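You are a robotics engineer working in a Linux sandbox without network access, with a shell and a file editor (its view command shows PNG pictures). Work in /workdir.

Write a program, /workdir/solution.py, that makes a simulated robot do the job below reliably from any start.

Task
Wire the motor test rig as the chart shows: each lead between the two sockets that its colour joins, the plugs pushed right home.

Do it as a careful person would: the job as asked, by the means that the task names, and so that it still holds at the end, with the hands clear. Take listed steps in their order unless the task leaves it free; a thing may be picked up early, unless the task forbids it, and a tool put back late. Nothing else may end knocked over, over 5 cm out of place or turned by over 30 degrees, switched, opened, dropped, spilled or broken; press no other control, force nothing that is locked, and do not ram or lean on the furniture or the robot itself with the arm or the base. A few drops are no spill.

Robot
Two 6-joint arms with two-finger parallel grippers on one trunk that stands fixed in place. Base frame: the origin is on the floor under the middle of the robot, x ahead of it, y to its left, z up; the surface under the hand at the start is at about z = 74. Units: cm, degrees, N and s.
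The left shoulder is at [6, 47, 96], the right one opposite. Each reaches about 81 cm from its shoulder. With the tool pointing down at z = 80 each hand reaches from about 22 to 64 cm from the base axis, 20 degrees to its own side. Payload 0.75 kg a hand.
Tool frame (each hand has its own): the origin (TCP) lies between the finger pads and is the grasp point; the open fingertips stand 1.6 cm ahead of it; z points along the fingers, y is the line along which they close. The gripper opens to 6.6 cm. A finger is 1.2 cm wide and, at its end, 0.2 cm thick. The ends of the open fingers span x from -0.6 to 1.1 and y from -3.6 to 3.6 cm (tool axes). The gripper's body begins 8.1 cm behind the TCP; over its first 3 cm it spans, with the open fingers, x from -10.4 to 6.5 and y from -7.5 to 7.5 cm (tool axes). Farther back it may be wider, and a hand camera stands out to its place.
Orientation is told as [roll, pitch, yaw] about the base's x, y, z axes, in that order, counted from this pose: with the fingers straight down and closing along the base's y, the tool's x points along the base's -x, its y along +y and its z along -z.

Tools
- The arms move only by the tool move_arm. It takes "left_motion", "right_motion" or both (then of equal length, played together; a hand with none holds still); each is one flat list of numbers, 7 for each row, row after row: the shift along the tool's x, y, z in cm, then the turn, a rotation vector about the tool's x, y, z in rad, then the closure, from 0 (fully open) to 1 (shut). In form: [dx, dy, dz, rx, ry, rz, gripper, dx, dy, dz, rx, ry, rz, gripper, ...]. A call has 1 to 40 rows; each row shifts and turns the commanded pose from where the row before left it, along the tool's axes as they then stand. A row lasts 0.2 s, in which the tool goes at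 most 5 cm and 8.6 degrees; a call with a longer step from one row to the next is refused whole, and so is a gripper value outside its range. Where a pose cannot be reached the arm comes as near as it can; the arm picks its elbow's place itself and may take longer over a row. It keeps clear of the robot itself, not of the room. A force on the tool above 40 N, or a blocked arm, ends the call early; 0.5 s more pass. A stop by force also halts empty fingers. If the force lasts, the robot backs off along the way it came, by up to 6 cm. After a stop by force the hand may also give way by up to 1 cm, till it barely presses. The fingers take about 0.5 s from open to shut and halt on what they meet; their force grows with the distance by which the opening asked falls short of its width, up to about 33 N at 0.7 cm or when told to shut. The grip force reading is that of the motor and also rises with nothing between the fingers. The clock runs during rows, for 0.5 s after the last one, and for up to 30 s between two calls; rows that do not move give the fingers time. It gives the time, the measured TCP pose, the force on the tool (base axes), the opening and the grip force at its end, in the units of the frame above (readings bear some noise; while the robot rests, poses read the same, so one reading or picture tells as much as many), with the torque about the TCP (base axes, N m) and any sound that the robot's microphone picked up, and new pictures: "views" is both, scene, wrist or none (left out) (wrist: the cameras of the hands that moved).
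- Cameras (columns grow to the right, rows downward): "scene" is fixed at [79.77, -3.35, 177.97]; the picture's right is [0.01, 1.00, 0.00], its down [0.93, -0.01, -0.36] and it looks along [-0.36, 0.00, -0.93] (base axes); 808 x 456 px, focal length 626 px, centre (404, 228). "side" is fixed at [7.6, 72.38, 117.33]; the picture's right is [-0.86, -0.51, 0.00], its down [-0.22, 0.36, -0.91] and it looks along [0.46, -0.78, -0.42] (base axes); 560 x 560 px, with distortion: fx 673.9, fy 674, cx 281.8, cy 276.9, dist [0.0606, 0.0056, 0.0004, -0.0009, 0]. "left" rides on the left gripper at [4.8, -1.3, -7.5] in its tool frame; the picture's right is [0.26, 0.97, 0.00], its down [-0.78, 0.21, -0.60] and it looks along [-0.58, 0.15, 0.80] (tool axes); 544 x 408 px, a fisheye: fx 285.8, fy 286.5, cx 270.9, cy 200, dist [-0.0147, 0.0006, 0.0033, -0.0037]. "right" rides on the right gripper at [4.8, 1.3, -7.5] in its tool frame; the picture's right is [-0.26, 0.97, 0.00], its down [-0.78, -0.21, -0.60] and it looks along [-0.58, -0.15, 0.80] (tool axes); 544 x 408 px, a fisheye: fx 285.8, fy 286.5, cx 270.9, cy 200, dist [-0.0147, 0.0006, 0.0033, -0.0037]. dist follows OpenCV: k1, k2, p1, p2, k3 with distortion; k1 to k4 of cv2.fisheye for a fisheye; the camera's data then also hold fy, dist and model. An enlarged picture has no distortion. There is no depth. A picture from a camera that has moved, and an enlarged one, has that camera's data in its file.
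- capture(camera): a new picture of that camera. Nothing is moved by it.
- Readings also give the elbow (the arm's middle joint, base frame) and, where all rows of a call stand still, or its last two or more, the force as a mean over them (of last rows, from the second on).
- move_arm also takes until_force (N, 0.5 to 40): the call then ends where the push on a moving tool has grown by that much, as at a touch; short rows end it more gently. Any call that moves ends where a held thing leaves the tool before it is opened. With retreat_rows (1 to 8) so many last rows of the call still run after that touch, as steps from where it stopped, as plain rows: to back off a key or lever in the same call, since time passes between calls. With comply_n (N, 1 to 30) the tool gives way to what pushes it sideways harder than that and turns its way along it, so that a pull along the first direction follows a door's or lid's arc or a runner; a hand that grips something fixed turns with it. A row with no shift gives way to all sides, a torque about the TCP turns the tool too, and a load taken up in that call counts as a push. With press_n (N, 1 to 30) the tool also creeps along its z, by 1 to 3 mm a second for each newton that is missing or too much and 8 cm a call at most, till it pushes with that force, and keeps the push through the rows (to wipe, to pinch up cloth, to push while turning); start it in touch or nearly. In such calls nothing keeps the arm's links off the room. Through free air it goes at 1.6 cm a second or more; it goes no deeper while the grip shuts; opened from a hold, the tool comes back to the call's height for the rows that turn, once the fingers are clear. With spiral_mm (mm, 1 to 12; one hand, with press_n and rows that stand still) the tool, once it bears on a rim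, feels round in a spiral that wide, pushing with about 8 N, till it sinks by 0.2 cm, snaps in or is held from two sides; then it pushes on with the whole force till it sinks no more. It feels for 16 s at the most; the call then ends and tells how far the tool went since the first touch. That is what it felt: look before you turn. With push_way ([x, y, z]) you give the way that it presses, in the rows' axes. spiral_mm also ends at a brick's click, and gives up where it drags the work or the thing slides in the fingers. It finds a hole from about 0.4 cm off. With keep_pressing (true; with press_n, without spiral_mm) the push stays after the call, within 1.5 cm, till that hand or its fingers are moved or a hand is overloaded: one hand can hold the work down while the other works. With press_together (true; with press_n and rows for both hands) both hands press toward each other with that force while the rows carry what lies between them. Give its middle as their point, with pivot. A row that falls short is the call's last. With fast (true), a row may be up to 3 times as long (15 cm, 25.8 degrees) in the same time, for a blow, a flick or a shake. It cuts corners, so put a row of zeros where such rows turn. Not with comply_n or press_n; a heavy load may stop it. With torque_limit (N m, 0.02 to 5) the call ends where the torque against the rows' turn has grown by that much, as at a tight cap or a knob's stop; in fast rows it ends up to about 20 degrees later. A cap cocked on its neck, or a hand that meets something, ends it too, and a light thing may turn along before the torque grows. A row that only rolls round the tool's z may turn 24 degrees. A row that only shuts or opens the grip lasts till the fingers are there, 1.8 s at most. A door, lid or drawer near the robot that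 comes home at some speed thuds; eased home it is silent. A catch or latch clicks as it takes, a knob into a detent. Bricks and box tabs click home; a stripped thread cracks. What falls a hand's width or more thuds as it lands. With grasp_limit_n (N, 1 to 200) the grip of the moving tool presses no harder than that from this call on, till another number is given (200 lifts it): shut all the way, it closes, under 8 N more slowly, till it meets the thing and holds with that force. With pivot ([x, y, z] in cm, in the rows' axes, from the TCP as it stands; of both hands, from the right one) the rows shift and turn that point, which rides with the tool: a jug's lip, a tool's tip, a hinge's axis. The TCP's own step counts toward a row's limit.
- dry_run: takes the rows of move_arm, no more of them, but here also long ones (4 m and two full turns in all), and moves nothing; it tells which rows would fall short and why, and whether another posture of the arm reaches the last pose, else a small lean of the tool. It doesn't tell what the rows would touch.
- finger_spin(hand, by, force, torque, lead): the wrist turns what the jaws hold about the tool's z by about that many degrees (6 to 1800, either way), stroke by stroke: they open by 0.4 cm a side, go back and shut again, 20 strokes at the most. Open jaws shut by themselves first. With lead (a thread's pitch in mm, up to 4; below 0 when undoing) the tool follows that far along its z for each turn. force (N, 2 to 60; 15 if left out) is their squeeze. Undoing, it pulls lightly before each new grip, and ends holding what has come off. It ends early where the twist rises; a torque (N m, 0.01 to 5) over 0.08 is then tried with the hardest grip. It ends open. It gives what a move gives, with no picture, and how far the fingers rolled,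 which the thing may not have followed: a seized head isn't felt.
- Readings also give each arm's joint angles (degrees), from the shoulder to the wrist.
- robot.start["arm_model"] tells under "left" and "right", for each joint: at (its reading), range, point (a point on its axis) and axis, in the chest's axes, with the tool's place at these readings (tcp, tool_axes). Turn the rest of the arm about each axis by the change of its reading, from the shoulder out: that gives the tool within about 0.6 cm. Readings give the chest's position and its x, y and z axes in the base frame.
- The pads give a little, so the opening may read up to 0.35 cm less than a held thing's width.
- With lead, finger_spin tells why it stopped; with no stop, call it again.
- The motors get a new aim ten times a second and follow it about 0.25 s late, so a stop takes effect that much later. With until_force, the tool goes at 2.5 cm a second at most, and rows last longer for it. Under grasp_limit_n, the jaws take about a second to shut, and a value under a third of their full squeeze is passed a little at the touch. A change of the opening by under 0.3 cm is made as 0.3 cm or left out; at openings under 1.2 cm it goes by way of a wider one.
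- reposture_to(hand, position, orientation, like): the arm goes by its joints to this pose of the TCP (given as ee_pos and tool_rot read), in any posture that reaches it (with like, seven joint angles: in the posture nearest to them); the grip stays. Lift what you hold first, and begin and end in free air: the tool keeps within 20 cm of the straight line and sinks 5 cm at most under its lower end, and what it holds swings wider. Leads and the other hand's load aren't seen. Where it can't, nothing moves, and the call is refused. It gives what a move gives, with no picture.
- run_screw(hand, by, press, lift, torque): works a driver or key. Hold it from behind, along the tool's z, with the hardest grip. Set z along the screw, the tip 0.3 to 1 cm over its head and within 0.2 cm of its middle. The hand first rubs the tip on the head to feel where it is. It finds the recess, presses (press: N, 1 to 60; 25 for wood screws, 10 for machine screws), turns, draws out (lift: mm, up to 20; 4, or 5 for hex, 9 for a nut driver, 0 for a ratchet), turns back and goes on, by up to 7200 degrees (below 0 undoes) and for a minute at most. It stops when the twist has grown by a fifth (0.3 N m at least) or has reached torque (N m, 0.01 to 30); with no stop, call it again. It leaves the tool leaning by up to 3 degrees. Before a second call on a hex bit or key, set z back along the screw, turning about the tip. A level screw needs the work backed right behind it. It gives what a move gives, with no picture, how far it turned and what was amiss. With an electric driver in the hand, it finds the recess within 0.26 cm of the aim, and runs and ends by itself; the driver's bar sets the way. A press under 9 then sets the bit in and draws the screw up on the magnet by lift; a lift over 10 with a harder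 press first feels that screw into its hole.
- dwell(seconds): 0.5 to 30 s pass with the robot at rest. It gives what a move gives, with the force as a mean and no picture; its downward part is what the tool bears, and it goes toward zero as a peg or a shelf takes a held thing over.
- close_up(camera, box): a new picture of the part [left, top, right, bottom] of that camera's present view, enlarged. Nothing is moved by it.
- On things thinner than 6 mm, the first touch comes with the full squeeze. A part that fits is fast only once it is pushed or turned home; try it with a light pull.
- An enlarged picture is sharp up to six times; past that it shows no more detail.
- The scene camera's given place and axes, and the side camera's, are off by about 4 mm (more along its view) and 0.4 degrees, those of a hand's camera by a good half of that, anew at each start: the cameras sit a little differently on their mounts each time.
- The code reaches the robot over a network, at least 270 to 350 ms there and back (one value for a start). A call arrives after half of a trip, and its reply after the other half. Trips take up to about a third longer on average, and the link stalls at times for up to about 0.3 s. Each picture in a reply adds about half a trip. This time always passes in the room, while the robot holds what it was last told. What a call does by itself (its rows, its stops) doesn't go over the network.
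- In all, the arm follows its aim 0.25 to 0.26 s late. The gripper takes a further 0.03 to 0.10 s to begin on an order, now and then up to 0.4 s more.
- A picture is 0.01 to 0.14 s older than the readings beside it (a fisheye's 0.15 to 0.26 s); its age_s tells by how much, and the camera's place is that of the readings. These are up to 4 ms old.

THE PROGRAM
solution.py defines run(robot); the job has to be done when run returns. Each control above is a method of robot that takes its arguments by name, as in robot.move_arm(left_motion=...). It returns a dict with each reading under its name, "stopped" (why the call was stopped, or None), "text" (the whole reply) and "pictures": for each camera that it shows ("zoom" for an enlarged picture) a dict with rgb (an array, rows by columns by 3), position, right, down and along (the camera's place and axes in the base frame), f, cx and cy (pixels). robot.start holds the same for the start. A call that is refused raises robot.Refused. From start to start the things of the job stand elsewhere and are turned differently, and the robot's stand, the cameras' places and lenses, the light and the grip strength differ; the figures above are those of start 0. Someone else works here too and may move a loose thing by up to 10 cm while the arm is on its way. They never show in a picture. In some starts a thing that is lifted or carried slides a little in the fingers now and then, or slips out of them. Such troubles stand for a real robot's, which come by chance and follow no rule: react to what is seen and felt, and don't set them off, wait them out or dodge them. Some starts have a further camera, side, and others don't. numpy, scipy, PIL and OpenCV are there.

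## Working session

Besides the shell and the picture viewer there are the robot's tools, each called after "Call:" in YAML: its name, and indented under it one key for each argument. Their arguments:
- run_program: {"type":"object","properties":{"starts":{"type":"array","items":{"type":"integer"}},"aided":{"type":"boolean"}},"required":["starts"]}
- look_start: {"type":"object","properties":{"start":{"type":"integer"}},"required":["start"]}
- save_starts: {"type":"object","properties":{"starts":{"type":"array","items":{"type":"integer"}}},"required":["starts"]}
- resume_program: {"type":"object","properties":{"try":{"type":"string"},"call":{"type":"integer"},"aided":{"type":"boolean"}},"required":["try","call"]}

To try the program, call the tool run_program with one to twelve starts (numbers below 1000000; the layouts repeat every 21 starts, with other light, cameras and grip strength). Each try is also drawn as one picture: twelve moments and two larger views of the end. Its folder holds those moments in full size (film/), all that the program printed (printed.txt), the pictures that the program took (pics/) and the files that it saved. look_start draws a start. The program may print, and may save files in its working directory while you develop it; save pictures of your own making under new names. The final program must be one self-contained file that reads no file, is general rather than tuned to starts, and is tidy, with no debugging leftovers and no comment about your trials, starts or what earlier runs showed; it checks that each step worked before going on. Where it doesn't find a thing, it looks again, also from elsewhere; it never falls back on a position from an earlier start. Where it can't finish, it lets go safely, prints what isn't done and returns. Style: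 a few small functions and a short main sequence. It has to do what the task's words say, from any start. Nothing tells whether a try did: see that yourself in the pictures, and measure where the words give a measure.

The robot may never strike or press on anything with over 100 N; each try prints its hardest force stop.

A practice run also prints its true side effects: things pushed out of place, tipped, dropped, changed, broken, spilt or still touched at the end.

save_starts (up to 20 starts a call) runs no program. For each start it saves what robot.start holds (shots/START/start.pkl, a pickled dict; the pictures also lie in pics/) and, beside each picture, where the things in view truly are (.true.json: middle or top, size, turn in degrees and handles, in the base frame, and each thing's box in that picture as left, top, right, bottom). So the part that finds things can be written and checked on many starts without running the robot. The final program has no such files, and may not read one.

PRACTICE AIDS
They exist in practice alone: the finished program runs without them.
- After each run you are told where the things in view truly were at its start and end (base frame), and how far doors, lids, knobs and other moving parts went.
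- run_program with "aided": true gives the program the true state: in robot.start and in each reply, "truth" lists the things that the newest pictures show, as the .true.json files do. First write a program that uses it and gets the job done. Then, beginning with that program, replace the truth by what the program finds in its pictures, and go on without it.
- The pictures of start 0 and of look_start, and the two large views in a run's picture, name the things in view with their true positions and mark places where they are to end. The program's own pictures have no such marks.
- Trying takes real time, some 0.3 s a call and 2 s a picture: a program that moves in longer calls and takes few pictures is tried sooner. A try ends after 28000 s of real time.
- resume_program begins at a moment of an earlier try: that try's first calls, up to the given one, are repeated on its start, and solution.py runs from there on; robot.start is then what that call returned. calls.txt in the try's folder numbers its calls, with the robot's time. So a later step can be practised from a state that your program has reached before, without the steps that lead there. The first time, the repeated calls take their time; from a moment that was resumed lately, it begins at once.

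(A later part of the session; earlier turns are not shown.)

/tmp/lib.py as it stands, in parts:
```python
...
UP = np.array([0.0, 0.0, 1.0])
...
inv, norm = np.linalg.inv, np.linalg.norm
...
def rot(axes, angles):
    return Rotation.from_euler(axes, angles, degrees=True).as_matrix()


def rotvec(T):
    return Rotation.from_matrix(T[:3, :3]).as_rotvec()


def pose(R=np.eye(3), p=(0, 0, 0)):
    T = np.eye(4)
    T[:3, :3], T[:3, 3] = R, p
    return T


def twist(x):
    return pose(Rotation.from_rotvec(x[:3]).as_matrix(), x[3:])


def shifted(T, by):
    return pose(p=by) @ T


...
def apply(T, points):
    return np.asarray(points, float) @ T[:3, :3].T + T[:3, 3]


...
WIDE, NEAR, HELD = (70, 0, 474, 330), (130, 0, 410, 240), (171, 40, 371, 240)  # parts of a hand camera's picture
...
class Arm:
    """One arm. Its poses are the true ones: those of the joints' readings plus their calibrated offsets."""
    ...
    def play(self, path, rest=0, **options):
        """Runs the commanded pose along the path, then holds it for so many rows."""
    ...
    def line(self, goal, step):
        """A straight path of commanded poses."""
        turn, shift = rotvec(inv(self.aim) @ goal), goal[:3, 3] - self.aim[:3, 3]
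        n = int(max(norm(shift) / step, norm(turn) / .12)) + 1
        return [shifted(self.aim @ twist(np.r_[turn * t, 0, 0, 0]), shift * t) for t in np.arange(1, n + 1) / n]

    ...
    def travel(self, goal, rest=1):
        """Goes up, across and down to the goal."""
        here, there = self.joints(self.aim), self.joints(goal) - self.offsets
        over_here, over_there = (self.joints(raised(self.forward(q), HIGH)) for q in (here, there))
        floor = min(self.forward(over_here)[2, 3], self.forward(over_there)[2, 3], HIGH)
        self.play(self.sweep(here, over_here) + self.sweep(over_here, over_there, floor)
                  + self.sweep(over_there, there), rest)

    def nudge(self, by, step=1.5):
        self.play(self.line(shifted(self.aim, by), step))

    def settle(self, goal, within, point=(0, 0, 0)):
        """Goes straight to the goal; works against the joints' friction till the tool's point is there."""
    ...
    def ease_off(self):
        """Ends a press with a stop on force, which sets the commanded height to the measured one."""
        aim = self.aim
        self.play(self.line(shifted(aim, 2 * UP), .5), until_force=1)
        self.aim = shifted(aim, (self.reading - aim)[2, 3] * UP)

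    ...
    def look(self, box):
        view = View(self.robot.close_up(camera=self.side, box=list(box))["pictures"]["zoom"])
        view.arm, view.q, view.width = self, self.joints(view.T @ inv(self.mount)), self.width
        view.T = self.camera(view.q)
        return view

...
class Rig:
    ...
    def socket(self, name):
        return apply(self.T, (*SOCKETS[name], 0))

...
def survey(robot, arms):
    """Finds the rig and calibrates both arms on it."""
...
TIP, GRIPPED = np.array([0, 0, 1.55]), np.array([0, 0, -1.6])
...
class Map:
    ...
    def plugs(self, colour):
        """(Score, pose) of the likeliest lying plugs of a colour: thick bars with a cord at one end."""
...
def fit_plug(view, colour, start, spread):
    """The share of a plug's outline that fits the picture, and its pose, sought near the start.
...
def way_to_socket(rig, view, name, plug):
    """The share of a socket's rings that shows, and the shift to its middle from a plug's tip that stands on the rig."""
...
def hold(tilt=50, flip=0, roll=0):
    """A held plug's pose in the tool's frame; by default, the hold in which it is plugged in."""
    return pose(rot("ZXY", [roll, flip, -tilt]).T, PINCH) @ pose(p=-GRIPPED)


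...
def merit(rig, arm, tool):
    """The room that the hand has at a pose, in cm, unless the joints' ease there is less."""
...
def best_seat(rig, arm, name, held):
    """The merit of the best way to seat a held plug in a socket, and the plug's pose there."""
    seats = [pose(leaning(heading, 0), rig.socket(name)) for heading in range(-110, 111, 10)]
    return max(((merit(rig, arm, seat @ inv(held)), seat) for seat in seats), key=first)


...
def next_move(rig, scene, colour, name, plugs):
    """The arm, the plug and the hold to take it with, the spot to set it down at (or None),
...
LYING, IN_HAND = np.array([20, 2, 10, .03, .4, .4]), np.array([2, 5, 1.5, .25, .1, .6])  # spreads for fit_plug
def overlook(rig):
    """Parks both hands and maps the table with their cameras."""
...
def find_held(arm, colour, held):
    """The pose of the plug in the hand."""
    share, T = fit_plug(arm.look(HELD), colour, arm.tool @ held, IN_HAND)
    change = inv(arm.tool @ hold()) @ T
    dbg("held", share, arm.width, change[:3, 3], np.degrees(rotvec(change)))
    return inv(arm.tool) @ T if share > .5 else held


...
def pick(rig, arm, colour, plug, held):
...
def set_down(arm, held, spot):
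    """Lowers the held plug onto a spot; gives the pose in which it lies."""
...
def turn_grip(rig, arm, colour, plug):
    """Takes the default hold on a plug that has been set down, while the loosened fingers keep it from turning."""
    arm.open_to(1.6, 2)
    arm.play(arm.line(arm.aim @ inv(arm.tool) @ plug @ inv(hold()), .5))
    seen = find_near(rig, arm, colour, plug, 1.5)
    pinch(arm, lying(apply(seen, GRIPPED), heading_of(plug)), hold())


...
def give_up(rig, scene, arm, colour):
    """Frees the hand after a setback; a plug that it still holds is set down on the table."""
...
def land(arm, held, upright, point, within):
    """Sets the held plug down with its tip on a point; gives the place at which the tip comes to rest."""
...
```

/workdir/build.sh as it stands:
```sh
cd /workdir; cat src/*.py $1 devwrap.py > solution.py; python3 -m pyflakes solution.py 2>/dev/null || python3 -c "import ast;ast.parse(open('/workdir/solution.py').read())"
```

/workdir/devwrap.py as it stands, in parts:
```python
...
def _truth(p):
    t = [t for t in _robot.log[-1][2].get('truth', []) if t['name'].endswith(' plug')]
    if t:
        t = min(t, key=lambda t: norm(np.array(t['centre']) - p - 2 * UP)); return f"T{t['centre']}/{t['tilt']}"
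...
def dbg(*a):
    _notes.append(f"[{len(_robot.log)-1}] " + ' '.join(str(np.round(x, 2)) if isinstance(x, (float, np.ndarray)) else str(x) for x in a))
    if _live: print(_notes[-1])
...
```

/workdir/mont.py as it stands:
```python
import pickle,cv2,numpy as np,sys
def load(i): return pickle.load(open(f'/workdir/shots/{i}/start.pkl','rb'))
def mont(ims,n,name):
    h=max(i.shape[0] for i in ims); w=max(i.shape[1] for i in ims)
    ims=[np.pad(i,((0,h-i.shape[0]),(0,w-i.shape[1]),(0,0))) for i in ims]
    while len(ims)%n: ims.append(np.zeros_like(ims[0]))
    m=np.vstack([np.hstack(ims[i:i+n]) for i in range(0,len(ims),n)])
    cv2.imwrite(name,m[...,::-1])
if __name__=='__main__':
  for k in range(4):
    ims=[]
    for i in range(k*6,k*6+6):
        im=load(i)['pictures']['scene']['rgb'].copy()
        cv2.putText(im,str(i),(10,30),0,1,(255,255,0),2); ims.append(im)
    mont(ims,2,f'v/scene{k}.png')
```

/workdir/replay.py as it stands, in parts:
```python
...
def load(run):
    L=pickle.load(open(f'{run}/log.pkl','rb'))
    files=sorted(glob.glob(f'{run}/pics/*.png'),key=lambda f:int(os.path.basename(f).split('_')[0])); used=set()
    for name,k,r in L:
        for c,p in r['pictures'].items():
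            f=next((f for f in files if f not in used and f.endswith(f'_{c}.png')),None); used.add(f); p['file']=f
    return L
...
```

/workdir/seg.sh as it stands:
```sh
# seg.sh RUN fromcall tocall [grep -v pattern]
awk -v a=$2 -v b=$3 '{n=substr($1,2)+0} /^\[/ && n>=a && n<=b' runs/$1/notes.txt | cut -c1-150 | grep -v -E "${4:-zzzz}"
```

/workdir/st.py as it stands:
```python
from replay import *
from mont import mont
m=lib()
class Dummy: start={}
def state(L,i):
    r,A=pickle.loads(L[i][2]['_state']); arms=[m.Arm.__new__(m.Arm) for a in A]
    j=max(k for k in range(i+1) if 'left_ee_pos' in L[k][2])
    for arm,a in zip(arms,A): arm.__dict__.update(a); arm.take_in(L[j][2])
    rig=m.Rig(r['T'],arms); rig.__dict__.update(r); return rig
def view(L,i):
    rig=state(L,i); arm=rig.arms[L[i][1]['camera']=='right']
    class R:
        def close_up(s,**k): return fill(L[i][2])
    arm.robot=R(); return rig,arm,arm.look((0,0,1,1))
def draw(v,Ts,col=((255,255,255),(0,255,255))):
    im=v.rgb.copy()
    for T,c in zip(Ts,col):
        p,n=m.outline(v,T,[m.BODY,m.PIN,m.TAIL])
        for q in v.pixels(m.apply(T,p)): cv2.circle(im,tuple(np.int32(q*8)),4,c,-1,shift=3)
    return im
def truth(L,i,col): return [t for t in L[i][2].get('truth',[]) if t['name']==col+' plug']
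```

View /workdir/v/m.png

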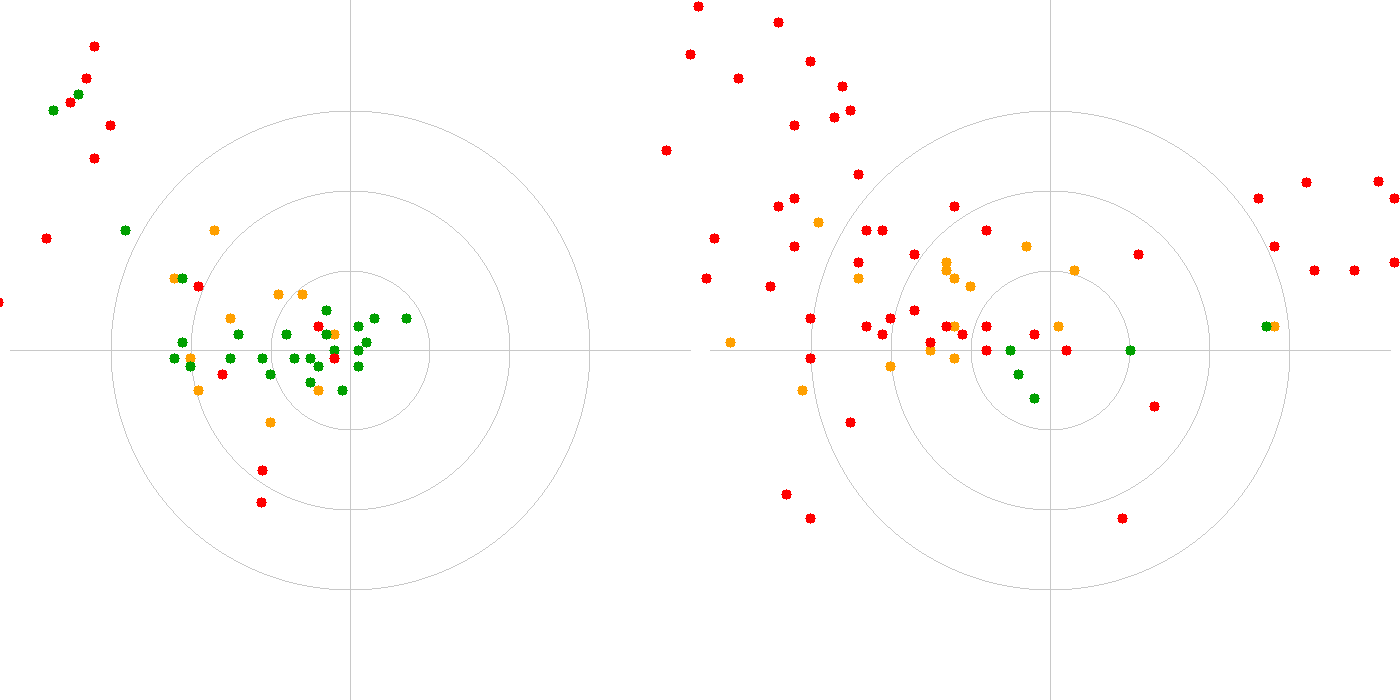

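```bash
cd /workdir && cat > /tmp/e2.py <<'E'


def swing(arm, tip, by):
    at = apply(arm.aim, tip)
    height = (apply(arm.aim, (0, 0, -arm.links[2])) - at)[2]
    pivot = pose(p=at + height * UP)
    return shifted(pivot @ twist(np.r_[np.cross(by, UP) / height, 0, 0, 0]) @ inv(pivot) @ arm.aim, by[2] * UP)


def glide(arm, held, upright, mouth, mode):
    tool, tip = pose(upright, mouth) @ pose(p=-TIP) @ inv(held), apply(held, TIP)
    arm.play(arm.line(shifted(arm.aim @ inv(arm.tool) @ tool, 2 * UP), 1))
    arm.play(arm.line(shifted(arm.aim @ inv(arm.tool) @ tool, .9 * UP), 1))
    pressed = 0
    for step in range(24):
        miss = mouth - apply(arm.tool, tip)
        dbg("  g", upright.T @ -miss, upright.T @ arm.force)
        if miss[2] > .27 or pressed > 1.2:
            break
        height, off = -miss[2], miss * (1, 1, 0)
        drop = np.clip(height / 2, .15, .4) * (norm(off) < .06 + .25 * max(height, 0) or height < .1 and step % 2)
        pressed += drop * (height < .1)
        by = .8 * off - drop * UP
        arm.play(arm.line(swing(arm, tip, by) if mode else shifted(arm.aim, by), 1))
    return miss[2] > .27, step


def spiral(arm, held, upright, mouth, mode):
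    tool, tip = pose(upright, mouth) @ pose(p=-TIP) @ inv(held), apply(held, TIP)
    arm.play(arm.line(shifted(arm.aim @ inv(arm.tool) @ tool, 1.5 * UP), 1))
    arm.settle(shifted(tool, .3 * UP + .12 * upright[:, 0]), .1, tip)
    r = arm.play([], 12, press_n=6, spiral_mm=3, push_way=(-arm.tool[2, :3]).tolist())
    miss = mouth - apply(arm.tool, tip)
    dbg("  s", upright.T @ -miss, upright.T @ arm.force, r["text"][:120])
    arm.ease_off()
    return miss[2] > .27, 0


def trial(rig, arm, colour, name, shift):
    held = find_held(arm, colour, hold())
    home = best_seat(rig, arm, name, held)[1]
    upright, mouth = home[:3, :3], home[:3, 3]
    aside = max((.7 * rot("Z", angle)[:, 0] for angle in range(0, 360, 60)),
                key=lambda shift: merit(rig, arm, shifted(home, shift + UP) @ inv(held)))
    arm.travel(shifted(home @ inv(held), 6 * UP), 2)
    held = find_held(arm, colour, held)
    tip = land(arm, held, upright, mouth + aside, .2)
    view = arm.look(HELD)
    share, plug = fit_plug(view, colour, arm.tool @ held, IN_HAND)
    held = inv(arm.tool) @ plug
    shown, way = way_to_socket(rig, view, name, plug)
    mouth = apply(plug, TIP) + way
    dbg("way", name, share, shown, upright.T @ way, upright.T @ (mouth - rig.socket(name)))
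    arm.ease_off()
    arm.nudge(2.5 * UP)
    for k in range(3):
        mode = (k + shift) % 3
        ok, n = (glide if mode < 2 else spiral)(arm, held, upright, mouth, mode)
        t = _truth(mouth)
        arm.nudge(4 * UP)
        new = find_held(arm, colour, held)
        dbg("RES", arm.side, name, mode, ok, n, t, np.degrees(rotvec(inv(held) @ new))[1])
        held = new


def run(robot):
    arms = [Arm(robot, side) for side in ("left", "right")]
    rig = survey(robot, arms)
    for colour, names in (("yellow", ("SWITCH OUT", "SUPPLY +", "METER COM", "SWITCH IN", "SUPPLY -")), ("blue", ("MOTOR +", "METER A", "SPEED LOW", "SPEED WIPER", "MOTOR -"))):
        scene, arm = overlook(rig), None
        try:
            arm, plug, held, spot, plugs_in = next_move(rig, scene, colour, names[0], [T for _, T in scene.plugs(colour)][:2])
            pick(rig, arm, colour, plug, held)
            if spot is not None:
                turn_grip(rig, arm, colour, set_down(arm, held, spot))
            arm.nudge(5 * UP)
            for i, name in enumerate(names):
                trial(rig, arm, colour, name, i)
        except Setback as e:
            dbg("SETBACK", e)
        if arm:
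            give_up(rig, scene, arm, colour)
E
sh build.sh /tmp/e2.py
```

```text
(no output)
```

Call:
run_program:
  starts: [0,19]
  aided: true

```text
start 0: the program ran to its end; ended at 789 s after 539 calls; force stops 2, the hardest at 40 N; side effects: none; picture: runs/023_start0/film.png
truly, at the start (base frame, cm): red lead middle [46.6, 34.1, 74.2]; red plug middle [35.5, 32.4, 74.6], turned -71.0 degrees; red plug middle [36.9, 28.4, 74.6], turned -71.0 degrees; yellow lead middle [51.6, 23.9, 74.2]; yellow plug middle [40.3, 23.7, 74.6], turned -78.0 degrees; yellow plug middle [41.2, 19.6, 74.6], turned -78.0 degrees; green lead middle [50.5, 15.7, 74.2]; green plug middle [40.0, 11.9, 74.6], turned -59.0 degrees; green plug middle [42.2, 8.3, 74.6], turned -59.0 degrees; blue lead middle [43.0, -27.3, 74.2]; blue plug middle [31.6, -27.7, 74.6], turned -55.0 degrees; blue plug middle [34.0, -31.1, 74.6], turned -55.0 degrees; black lead middle [68.2, -35.3, 74.2]; black plug middle [57.9, -39.7, 74.6], turned -56.0 degrees; black plug middle [60.2, -43.2, 74.6], turned -56.0 degrees; wiring chart middle [77.0, 0.8, 87.3], turned -94.0 degrees
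truly, at the end (base frame, cm): red lead middle [46.6, 34.1, 74.2]; red plug middle [35.5, 32.4, 74.6], turned -71.0 degrees; red plug middle [36.9, 28.4, 74.6], turned -71.0 degrees; yellow lead middle [54.0, 2.3, 78.6]; yellow plug middle [54.1, -7.5, 80.1], turned -132.0 degrees; yellow plug middle [42.6, 14.3, 75.1], turned 36.0 degrees; green lead middle [50.6, 15.7, 74.2]; green plug middle [40.0, 11.8, 74.6], turned -61.0 degrees; green plug middle [42.2, 8.3, 74.6], turned -59.0 degrees; blue lead middle [48.8, -38.6, 74.6]; blue plug middle [43.2, -39.9, 74.6], turned -3.0 degrees; blue plug middle [42.1, -30.4, 74.6], turned -124.0 degrees; black lead middle [68.2, -35.3, 74.2]; black plug middle [57.9, -39.7, 74.6], turned -56.0 degrees; black plug middle [60.2, -43.2, 74.6], turned -56.0 degrees; green terminal plug middle [45.5, -62.3, 75.6], turned -90.0 degrees

start 19: the program ran to its end; ended at 462 s after 312 calls; force stops 0; side effects: none; picture: runs/023_start19/film.png
truly, at the start (base frame, cm): red lead middle [50.9, 30.5, 74.2]; red plug middle [41.8, 35.8, 74.6], turned -122.0 degrees; red plug middle [39.5, 32.2, 74.6], turned -122.0 degrees; yellow lead middle [66.4, 24.6, 74.2]; yellow plug middle [56.8, 26.9, 74.6], turned -91.0 degrees; yellow plug middle [56.7, 22.7, 74.6], turned -91.0 degrees; green lead middle [47.1, 12.2, 74.2]; green plug middle [37.9, 16.3, 74.6], turned -123.0 degrees; green plug middle [35.6, 12.8, 74.6], turned -123.0 degrees; blue lead middle [41.5, -23.9, 74.2]; blue plug middle [33.1, -16.4, 74.6], turned -123.0 degrees; blue plug middle [30.9, -20.0, 74.6], turned -120.0 degrees; black lead middle [43.6, -31.7, 74.2]; black plug middle [33.1, -28.2, 74.6], turned -100.0 degrees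; black plug middle [32.3, -32.3, 74.6], turned -93.0 degrees
truly, at the end (base frame, cm): red lead middle [50.9, 30.5, 74.2]; red plug middle [41.8, 35.8, 74.6], turned -122.0 degrees; red plug middle [39.5, 32.2, 74.6], turned -122.0 degrees; yellow lead middle [54.7, 16.0, 74.4]; yellow plug middle [55.0, 25.4, 74.6], turned -156.0 degrees; yellow plug middle [41.5, 21.1, 74.6], turned -105.0 degrees; green lead middle [47.1, 12.2, 74.2]; green plug middle [37.9, 16.3, 74.6], turned -123.0 degrees; green plug middle [35.6, 12.8, 74.6], turned -123.0 degrees; blue lead middle [49.2, -29.6, 74.5]; blue plug middle [38.2, -19.0, 74.6], turned -135.0 degrees; blue plug middle [49.9, -38.5, 74.6], turned -26.0 degrees; black lead middle [43.6, -31.7, 74.2]; black plug middle [33.1, -28.2, 74.6], turned -100.0 degrees; black plug middle [32.3, -32.3, 74.6], turned -93.0 degrees; blue fuse middle [53.0, -57.3, 75.4], turned -90.0 degrees
```

```bash
cd /workdir; grep -h -E 'RES|SETBACK|way|STOP|\] +s ' runs/023_start*/notes.txt | cut -c1-200
```

```text
[50] way SWITCH OUT 0.74 0.88 [-0.3  -0.74  0.  ] [ 0.08 -0.06 -0.09]
[68] RES left SWITCH OUT 0 True 12 T[44.6, -4.5, 80.5]/3 -0.81
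[86] RES left SWITCH OUT 1 True 14 T[44.6, -4.6, 80.5]/4 -0.66
[93] STOP stopped in row 12 (left hand): it sank and bears again, or is held fro
[93]   s [-0.06  0.05  0.94] [ 0.01  1.12 -2.7 ] t: 154.8
[96] RES left SWITCH OUT 2 True 0 T[44.6, -4.5, 79.9]/3 -1.92
[104] way SUPPLY + 0.8 0.9 [0.21 0.93 0.  ] [ 0.07  0.08 -0.05]
[125] RES left SUPPLY + 1 True 15 T[54.1, 1.8, 80.5]/2 -4.21
[131] STOP stopped in row 12 (left hand): it sank and bears again, or is held fro
[131]   s [-0.04 -0.01  0.96] [ 4.65  2.25 -3.3 ] t: 209.2
[134] RES left SUPPLY + 2 True 0 T[54.1, 1.8, 79.9]/3 1.9
[159] RES left SUPPLY + 0 False 21 T[54.1, 1.8, 80.8]/10 -1.27
[167] way METER COM 0.64 0.79 [-0.16 -0.12  0.  ] [ 0.19  0.04 -0.01]
[176] STOP stopped in row 12 (left hand): it sank and bears again, or is held fro
[176]   s [ 0.01 -0.06  0.78] [ 0.81  0.28 -0.7 ] t: 270.9
[178] STOP stopped in row 3 (left hand): the force on the tool passed its limit a
[178] SETBACK stopped in row 3 (left hand): the force on the tool passed its limit at 40 N (the readings are from after the stop); the commanded pose is now the measured one
[179] STOP stopped in row 4 (left hand): the force on the tool passed its limit a
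[219] way MOTOR + 0.73 0.86 [0.42 0.57 0.  ] [ 0.32 -0.05  0.  ]
[236] RES right MOTOR + 0 True 11 T[54.1, -19.3, 80.5]/3 -2.94
[258] RES right MOTOR + 1 True 18 T[54.2, -19.4, 80.4]/6 -0.63
[265] STOP stopped in row 12 (right hand): it sank and bears again, or is held fr
[265]   s [0.   0.06 1.07] [-0.21 -2.05  0.1 ] t: 408.2
[268] RES right MOTOR + 2 True 0 T[54.0, -19.3, 79.8]/2 -4.01
[276] way METER A 0.67 0.87 [0.15 0.62 0.  ] [ 0.12 -0.06  0.09]
[295] RES right METER A 1 True 13 T[54.1, -15.1, 80.5]/2 -0.67
[306] STOP stopped in row 12 (right hand): it sank and bears again, or is held fr
[306]   s [0.1  0.05 0.99] [ 0.45  0.23 -0.7 ] t: 470.6
[309] RES right METER A 2 True 0 T[54.0, -15.1, 79.8]/2 -3.21
[323] RES right METER A 0 True 10 T[54.0, -15.1, 80.4]/2 -0.31
[331] way SPEED LOW 0.61 0.88 [-0.38  0.67  0.  ] [-0.02 -0.07  0.11]
[346] STOP stopped in row 12 (right hand): it sank and bears again, or is held fr
[346]   s [ 0.   -0.01  1.19] [-1.  -3.7 -3.1] t: 535.5
[349] RES right SPEED LOW 2 True 0 T[44.6, -12.6, 79.7]/0 -1.78
[371] RES right SPEED LOW 0 True 18 T[44.5, -12.4, 80.3]/4 -2.88
[399] RES right SPEED LOW 1 False 23 T[44.7, -12.2, 80.8]/5 0.26
[407] way SPEED WIPER 0.6 0.93 [0.41 0.74 0.  ] [ 0.28 -0.02 -0.07]
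[434] RES right SPEED WIPER 0 False 21 T[44.6, -16.6, 80.8]/12 1.0
[456] RES right SPEED WIPER 1 False 18 T[44.8, -16.4, 80.8]/10 0.44
[471]   s [-0.03 -0.27  0.32] [-1.4 -4.7 -6.5] t: 692.9
[474] RES right SPEED WIPER 2 True 0 T[44.9, -16.2, 80.6]/25 -2.74
[482] way MOTOR - 0.45 0.72 [0.16 0.29 0.  ] [0.05 0.04 0.1 ]
[509] RES right MOTOR - 1 False 21 T[54.2, -22.7, 80.7]/21 0.0
[515] STOP stopped in row 12 (right hand): it sank and bears again, or is held fr
[515]   s [ 0.25 -0.23  0.67] [-0.27  0.42 -1.1 ] t: 753.7
[518] RES right MOTOR - 2 True 0 T[54.3, -22.7, 80.2]/42 0.0
[530] RES right MOTOR - 0 True 8 T[54.3, -22.4, 80.5]/41 0.0
[46] SETBACK the plug isn't where it seemed to be
[71] way MOTOR + 0.75 0.86 [0.13 0.68 0.  ] [ 0.3   0.09 -0.12]
[86] RES right MOTOR + 0 True 9 T[54.0, -14.3, 80.5]/3 -0.31
[99] RES right MOTOR + 1 True 9 T[54.1, -14.3, 80.5]/3 0.01
[103] STOP stopped in row 12 (right hand): it sank and bears again, or is held fr
[103]   s [0.06 0.01 1.05] [ 1.87 -0.33 -0.3 ] t: 185.0
[106] RES right MOTOR + 2 True 0 T[54.1, -14.2, 79.8]/2 -1.38
[114] way METER A 0.67 0.61 [-0.51  0.2   0.  ] [ 0.31  0.12 -0.11]
[132] RES right METER A 1 True 12 T[54.1, -10.0, 80.5]/2 -1.21
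[137] STOP stopped in row 12 (right hand): it sank and bears again, or is held fr
[137]   s [ 0.02 -0.02  0.94] [ 1.3 -3.4 -1.5] t: 230.9
[140] RES right METER A 2 True 0 T[54.1, -10.0, 79.9]/2 -2.46
[157] RES right METER A 0 True 13 T[54.1, -10.1, 80.6]/2 -1.72
[166] way SPEED LOW 0.75 0.83 [-0.1   0.57  0.  ] [ 0.15  0.04 -0.09]
[174] STOP stopped in row 12 (right hand): it sank and bears again, or is held fr
[174]   s [-0.05  0.    1.03] [ 1.8 -0.6 -2. ] t: 278.1
[177] RES right SPEED LOW 2 True 0 T[44.6, -7.6, 79.8]/1 -0.54
[192] RES right SPEED LOW 0 True 11 T[44.6, -7.7, 80.6]/2 -0.33
[204] RES right SPEED LOW 1 True 8 T[44.7, -7.6, 80.5]/1 0.54
[213] way SPEED WIPER 0.75 0.86 [0.18 0.51 0.  ] [ 0.12  0.01 -0.1 ]
[229] RES right SPEED WIPER 0 True 10 T[44.6, -11.7, 80.5]/2 -1.34
[247] RES right SPEED WIPER 1 True 14 T[44.7, -11.6, 80.4]/3 0.45
[251]   s [ 0.01 -0.04  1.12] [ 0.77 -2.57 -4.4 ] t: 380.9
[254] RES right SPEED WIPER 2 True 0 T[44.7, -11.6, 79.7]/2 -1.19
[262] way MOTOR - 0.62 0.72 [-0.18 -0.7   0.  ] [ 0.16  0.07 -0.03]
[283] RES right MOTOR - 1 True 15 T[54.1, -17.8, 80.5]/2 -0.47
[289] STOP stopped in row 12 (right hand): it sank and bears again, or is held fr
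[289]   s [-0.02  0.01  1.05] [ 1.58 -2.   -1.6 ] t: 427.7
[292] RES right MOTOR - 2 True 0 T[54.0, -17.9, 79.8]/2 -2.14
[306] RES right MOTOR - 0 True 10 T[54.1, -17.9, 80.5]/2 -0.17
```

```bash
cd /workdir && python3 - <<'E'
from st import *
L=load('runs/023_start0')
for i in (93,471,515): print(L[i][2]['stopped']); print(L[i][2]['text'][:1500].replace('\n',' | ')[-700:]); print()
E
sh seg.sh 021_start0 950 1080 'settle|seat|near' | tail -34; sh seg.sh 021_start9 54 135 'settle|seat|near'
```

```text
stopped in row 12 (left hand): it sank and bears again, or is held from two sides; the commanded pose is now the measured one
.17, 116.87] | right_tool_rot: [0.5, -19.6, 15.1] | right_wrist_force: [-0.3, 0.0, -1.2] | right_mean force: [0.01, 0.06, 0.02] | right_wrist_torque: [0.03, -0.02, -0.03] | right_gripper_width: 6.6 | right_grip_force: 0.0 | right_joint angles: [41.3, -11.1, 0.0, 83.4, -8.1, 89.8, 24.9] | right_elbow: [6.1, -46.99, 126.61] | left joints allow a turn about the tool's z of: [90.0, -250.0] | the left tool went since the first touch: [0.08, -0.04, -0.46] | chest position: [-0.03, 0.03, 96.01] | chest axes: [[1.0, 0.0, 0.0002], [0.0, 1.0, -0.0002], [-0.0002, 0.0002, 1.0]] | stopped in row 12 (left hand): it sank and bears again, or is held from two sides; the commanded pose is now the measured one

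None
3, 0.0, 84.8, -7.6, 92.7, 26.9] | left_elbow: [5.6, 47.41, 126.6] | right_ee_pos: [44.74, -16.92, 82.66] | right_tool_rot: [-0.6, -50.8, 96.9] | right_wrist_force: [4.7, 1.4, 6.5] | right_mean force: [-1.16, -0.75, 8.21] | right_wrist_torque: [0.27, 0.04, 0.1] | right_gripper_width: 1.01 | right_grip_force: 33.0 | right_joint angles: [20.0, 35.5, 0.0, 100.9, 68.1, 54.1, -124.8] | right_elbow: [26.89, -39.41, 117.0] | right joints allow a turn about the tool's z of: [300.0, -50.0] | the right tool went since the first touch: [0.08, -0.04, -0.3] | chest position: [-0.02, 0.02, 96.01] | chest axes: [[1.0, 0.0, 0.0001], [0.0, 1.0, 0.0], [-0.0001, 0.0, 1.0]] | stops so far: 2, the hardest at 40 N

stopped in row 12 (right hand): it sank and bears again, or is held from two sides; the commanded pose is now the measured one
.3, 73.1] | right_wrist_force: [-0.3, 0.4, 1.1] | right_mean force: [-0.94, -1.32, 8.05] | right_wrist_torque: [-0.07, -0.19, -0.07] | right_gripper_width: 1.04 | right_grip_force: 33.0 | right_joint angles: [13.4, 36.6, 0.0, 97.4, 69.6, 40.6, -112.8] | right_elbow: [28.1, -41.7, 116.52] | right joints allow a turn about the tool's z of: [280.0, -60.0] | the right tool went since the first touch: [0.05, -0.22, -0.61] | chest position: [-0.02, 0.02, 96.01] | chest axes: [[1.0, 0.0, 0.0001], [0.0, 1.0, 0.0], [-0.0001, 0.0, 1.0]] | stops so far: 2, the hardest at 40 N | stopped in row 12 (right hand): it sank and bears again, or is held from two sides; the commanded pose is now the measured one

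[1000] held 0.81 1.04 [ 0.27 -0.04 -0.03] [-0.84 -2.18  0.53]
[1006] landed True [-0.06 -0.05  0.06] [-2.9  2.8  6.8] T[44.8, 0.0, 80.7]/4
[1007] way 0.79 0.7 [-0.05  0.05  0.  ] [-0.08 -0.05  0.03]
[1010] held 0.76 1.04 [0.32 0.05 0.05] [-1.34 -3.32  1.09]
[1019] landed True [-0.14 -0.02 -0.04] [-1.4  1.5  7.1] T[45.2, -0.2, 80.8]/5
[1020] way 0.79 0.79 [0.37 0.14 0.  ] [ 0.14 -0.06 -0.13]
[1023] held 0.81 1.04 [ 0.27 -0.03  0.03] [-0.97 -2.54  1.42]
[1039] landed True [-0.27 -0.07  0.22] [-6.7  7.5  6.7] T[45.0, -0.1, 80.7]/6
[1041]   bear 9 [ 0.13  0.01 -0.4 ] [-2.6  4.8  4.7] False T[44.9, 0.0, 80.6]/7
[1042]   bear 15 [ 0.19 -0.03 -0.65] [-6.1  8.  15.5] False T[44.9, -0.1, 80.3]/8
[1043]   bear 20 [ 0.33 -0.05 -0.71] [-7.2 10.2 19.7] False T[45.0, -0.1, 80.3]/10
[1044]   bear 24 [ 0.36 -0.03 -0.69] [-6.   8.7 27. ] False T[45.0, -0.1, 80.3]/11
[1045]   bear 26 [ 0.36 -0.02 -0.7 ] [-6.6  9.  25.5] False T[45.0, -0.1, 80.3]/11
[1046]   bear 28 [ 0.38  0.03 -0.67] [ 0.4  0.  31.5] False T[45.0, 0.0, 80.3]/11
[1047]   bear 30 [ 0.38  0.04 -0.67] [-1.8  5.7 29.7] False T[45.0, 0.0, 80.3]/11
[1048]   bear 30 [ 0.38  0.04 -0.68] [-1.6  3.9 29.4] False T[45.0, 0.0, 80.3]/11
[1049]   bear 32 [ 0.38  0.05 -0.66] [-2.3  4.3 29.2] False T[45.1, 0.0, 80.3]/11
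[1050]   bear 32 [ 0.38  0.05 -0.67] [-0.9  0.8 35.5] False T[45.1, 0.0, 80.3]/11
[1051]   bear 32 [ 0.38  0.04 -0.67] [-1.6  3.6 31.7] False T[45.1, 0.0, 80.3]/11
[1052]   bear 32 [ 0.38  0.05 -0.69] [-2.5  2.9 32.3] False T[45.1, 0.0, 80.3]/11
[1055] held 0.83 1.04 [ 0.45 -0.04 -0.1 ] [-0.95  4.33  1.46]
[1063] landed True [-0.07 -0.    0.62] [-3.4  5.5  6.5] T[44.8, 0.0, 80.3]/4
[1065]   bear 9 [ 0.07 -0.02 -0.65] [-6.7  9.6 11.3] False T[44.8, -0.1, 80.3]/4
[1066]   bear 15 [ 0.07 -0.02 -0.91] [-7.3 11.4 14.3] False T[44.8, -0.1, 80.0]/5
[1067]   bear 20 [ 0.08  0.01 -0.91] [-6.2  8.  21.9] False T[44.8, -0.1, 80.0]/5
[1068]   bear 24 [ 0.09  0.02 -0.9 ] [-5.7  6.6 27.1] False T[44.8, -0.1, 80.0]/5
[1069]   bear 26 [ 0.1   0.03 -0.92] [-4.3 -0.2 27.4] False T[44.8, -0.1, 80.0]/5
[1070]   bear 28 [ 0.06  0.08 -0.96] [-2.4  4.4 27.7] False T[44.8, 0.0, 79.9]/4
[1071]   bear 30 [ 0.06  0.08 -0.97] [-0.5 -0.7 28.4] False T[44.7, 0.0, 79.9]/4
[1072]   bear 30 [ 0.05  0.06 -0.98] [-2.2 -0.5 32.2] False T[44.7, 0.0, 79.9]/4
[1073]   bear 32 [ 0.05  0.09 -1.  ] [-3.3  6.  34.4] False T[44.7, 0.0, 79.9]/4
[1074]   bear 32 [-0.07  0.14 -1.22] [-2.6  1.3 27.6] False T[44.7, 0.0, 79.7]/2
[1075]   bear 32 [-0.22  0.15 -1.75] [ 1.3 -4.2 33.9] True T[44.6, 0.0, 79.2]/0
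[1078] DONE SWITCH IN T[44.6, 0.0, 79.3]/1
[54] plugs yellow 1.14(42.3,13.1,74.5)@0 1.14(41.4,17.1,74.5)@0 0.55(48.4,13.9,74.5)@-165
[54] MOVE SWITCH OUT left (41.4,17.1,74.5)@0 [ -0.   0. -80.] (34.4,18.2,74.5)@0 True
[68] grip 1.03 [-0.29  0.11 -0.16]
[81] grip 1.04 [-0.09 -0.11 -0.04]
[83] held 0.81 1.04 [-0.07  0.02  0.15] [-0.45 -3.55  0.23]
[85] held 0.86 1.04 [-0.03 -0.07  0.08] [-0.   -2.56  0.68]
[89] landed False [ 0.53 -0.24  0.03] [-1.4  1.7  7.2] T[44.4, -9.0, 80.8]/2
[90] way 0.68 0.55 [-0.55  0.15  0.  ] [-0.05 -0.08  0.02]
[93] held 0.71 1.04 [-0.04 -0.07  0.09] [-0.31 -1.25  0.92]
[110] landed True [-0.53  0.1  -0.  ] [-6.5  8.1  6.3] T[44.8, -10.0, 80.8]/2
[111] way 0.69 0.84 [ 0.64 -0.15  0.  ] [-0.01 -0.09  0.02]
[114] held 0.78 1.03 [ 0.09 -0.06  0.02] [-0.7  -1.52  1.24]
[122] landed True [0.06 0.01 0.37] [-7.   7.9  6.5] T[44.6, -9.4, 80.4]/1
[124]   bear 9 [-0.05  0.18 -0.44] [-0.8 -1.4  6.1] False T[44.6, -9.4, 80.3]/0
[125]   bear 15 [-0.15  0.45 -0.82] [-2.1  0.5 11.9] False T[44.5, -9.2, 80.0]/5
[126]   bear 20 [-0.16  0.46 -0.85] [-1.6  0.9 18.2] False T[44.6, -9.2, 80.0]/5
[127]   bear 24 [-0.16  0.46 -0.86] [ 1.2 -1.4 22.8] False T[44.6, -9.2, 80.0]/5
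[128]   bear 26 [-0.13  0.45 -0.86] [ 2.  -2.2 25.3] False T[44.6, -9.2, 80.0]/5
[129]   bear 28 [-0.13  0.44 -0.89] [ 3.4 -6.3 27.6] False T[44.6, -9.2, 80.0]/5
[130]   bear 30 [-0.15  0.43 -0.96] [ 0.8 -1.  26.2] False T[44.6, -9.2, 80.0]/5
[131]   bear 30 [-0.1   0.37 -1.05] [-2.8  1.6 28.2] False T[44.6, -9.3, 79.9]/4
[132] STOP stopped in row 7 (left hand): the force on the tool passed its limit a
[132] SETBACK stopped in row 7 (left hand): the force on the tool passed its limit at 42 N (the readings are from after the stop); the commanded pose 
```

```bash
cd /workdir && python3 - <<'E'
import pickle,glob,numpy as np
for f in sorted(glob.glob('runs/*/log.pkl')):
    if f>'runs/023': break
    try: L=pickle.load(open(f,'rb'))
    except Exception as e: continue
    for i,(n,k,r) in enumerate(L):
        if 'spiral_mm' in k:
            s='left' if 'left_motion' in k else 'right'
            t=[t for t in r.get('truth',[]) if t['name'].endswith(' plug') and t['centre'][2]>78]
            t=min(t,key=lambda t:np.linalg.norm(np.array(t['centre'])-r[s+'_ee_pos'])) if t else None
            print(f[5:-8],i,k['press_n'],k['spiral_mm'],'snap' in r['text'],r.get(s+'_mean force'),t and (t['centre'][2],t['tilt']),(r['stopped'] or '')[30:90])
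E
```

```text
Traceback (most recent call last):
  File "<stdin>", line 7, in <module>
TypeError: argument of type 'NoneType' is not iterable
```

```bash
cd /workdir && python3 - <<'E'
import pickle,glob,numpy as np
for f in sorted(glob.glob('runs/*/log.pkl')):
    if f>'runs/023': break
    try: L=pickle.load(open(f,'rb'))
    except Exception as e: continue
    for i,(n,k,r) in enumerate(L):
        if k and 'spiral_mm' in k:
            s='left' if 'left_motion' in k else 'right'
            t=[t for t in r.get('truth',[]) if t['name'].endswith(' plug') and t['centre'][2]>78]
            t=min(t,key=lambda t:np.linalg.norm(np.array(t['centre'])-r[s+'_ee_pos'])) if t else None
            print(f[5:-8],i,k['press_n'],k['spiral_mm'],'snap' in r['text'],r.get(s+'_mean force'),t and (t['centre'][2],t['tilt']),(r['stopped'] or '')[30:90])
E
```

```text
Traceback (most recent call last):
  File "<stdin>", line 6, in <module>
ValueError: too many values to unpack (expected 3)
```

```bash
cd /workdir && python3 - <<'E'
import pickle,glob,numpy as np
for f in sorted(glob.glob('runs/*/log.pkl')):
    if f>'runs/023': break
    try: L=pickle.load(open(f,'rb'))
    except Exception as e: continue
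    for i,e in enumerate(L):
        n,k,r=e[:3]
        if isinstance(k,dict) and 'spiral_mm' in k:
            s='left' if 'left_motion' in k else 'right'
            t=[t for t in r.get('truth',[]) if t['name'].endswith(' plug') and t['centre'][2]>78]
            t=min(t,key=lambda t:np.linalg.norm(np.array(t['centre'])-r[s+'_ee_pos'])) if t else None
            print(f[5:-8],i,k['press_n'],k['spiral_mm'],'snap' in r['text'],r.get(s+'_mean force'),t and (t['centre'][2],t['tilt']),(r['stopped'] or '')[30:90])
E
```

```text
009_start0 44 22 4 False [-1.16, 0.97, 10.44] None the held thing left the tool; the commanded pose is now the 
009_start0 70 22 4 True [-2.28, 2.46, 8.44] None it sank and bears again, or is held from two sides; the comm
011_start3 72 22 4 False [-0.03, 0.69, 10.14] (78.8, 88) the held thing left the tool; the commanded pose is now the 
011_start3 148 22 4 True [-0.76, 3.81, 9.38] (79.3, 1) it sank and bears again, or is held from two sides; the comm
012_start0 55 22 4 False [-0.47, 0.03, 10.11] (80.8, 3) 
012_start0 102 22 4 False [-4.03, 5.69, 6.38] (79.8, 3) it sank and bears again, or is held from two sides; the comm
012_start19 77 22 4 False [-0.49, 0.18, 9.75] (80.6, 25) 
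012_start9 71 22 4 False [1.14, -0.29, 10.11] (80.7, 20) 
013_start0 59 22 4 False [-0.65, 0.4, 10.02] (80.8, 8) 
013_start0 71 22 4 False [-1.92, 1.23, 10.37] (79.2, 72) it sank and bears again, or is held from two sides; the comm
013_start0 82 22 4 False [-0.19, 0.25, 9.56] (79.2, 71) 
013_start0 110 22 4 True [-2.03, -2.82, 10.85] (79.3, 1)  it sank and bears again, or is held from two sides; the com
013_start0 159 22 4 False [0.24, 0.13, 9.83] (80.8, 3) 
013_start0 169 22 4 False [-0.39, -0.38, 9.67] (80.8, 4) 
013_start0 178 22 4 False [0.27, 0.23, 9.86] (80.8, 3) 
013_start19 71 22 4 False [-0.84, 0.92, 9.92] (80.8, 9) 
013_start19 83 22 4 False [-0.77, 1.39, 9.89] (80.7, 20) 
013_start19 93 22 4 False [-1.13, 3.03, 10.45] (79.2, 73) it sank and bears again, or is held from two sides; the comm
013_start19 125 22 4 False [-2.38, 1.11, 10.17] (79.0, 77) it sank and bears again, or is held from two sides; the comm
013_start19 134 22 4 False [-0.82, 0.7, 9.7] (79.0, 77) 
013_start19 146 22 4 False [-1.34, 1.09, 9.33] (79.0, 76) 
013_start9 70 22 4 False [-0.35, 1.34, 9.57] (80.8, 3) 
013_start9 79 22 4 False [1.63, -0.5, 10.01] (80.5, 31) 
013_start9 91 22 4 False [-2.48, 4.68, 9.87] (79.2, 71) it sank and bears again, or is held from two sides; the comm
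013_start9 136 22 4 False [-1.18, 0.82, 10.16] (80.6, 25) 
013_start9 145 22 4 False [-3.12, 4.28, 9.86] (79.3, 71) it sank and bears again, or is held from two sides; the comm
013_start9 157 22 4 False [0.16, 0.55, 9.44] (79.3, 72) 
```

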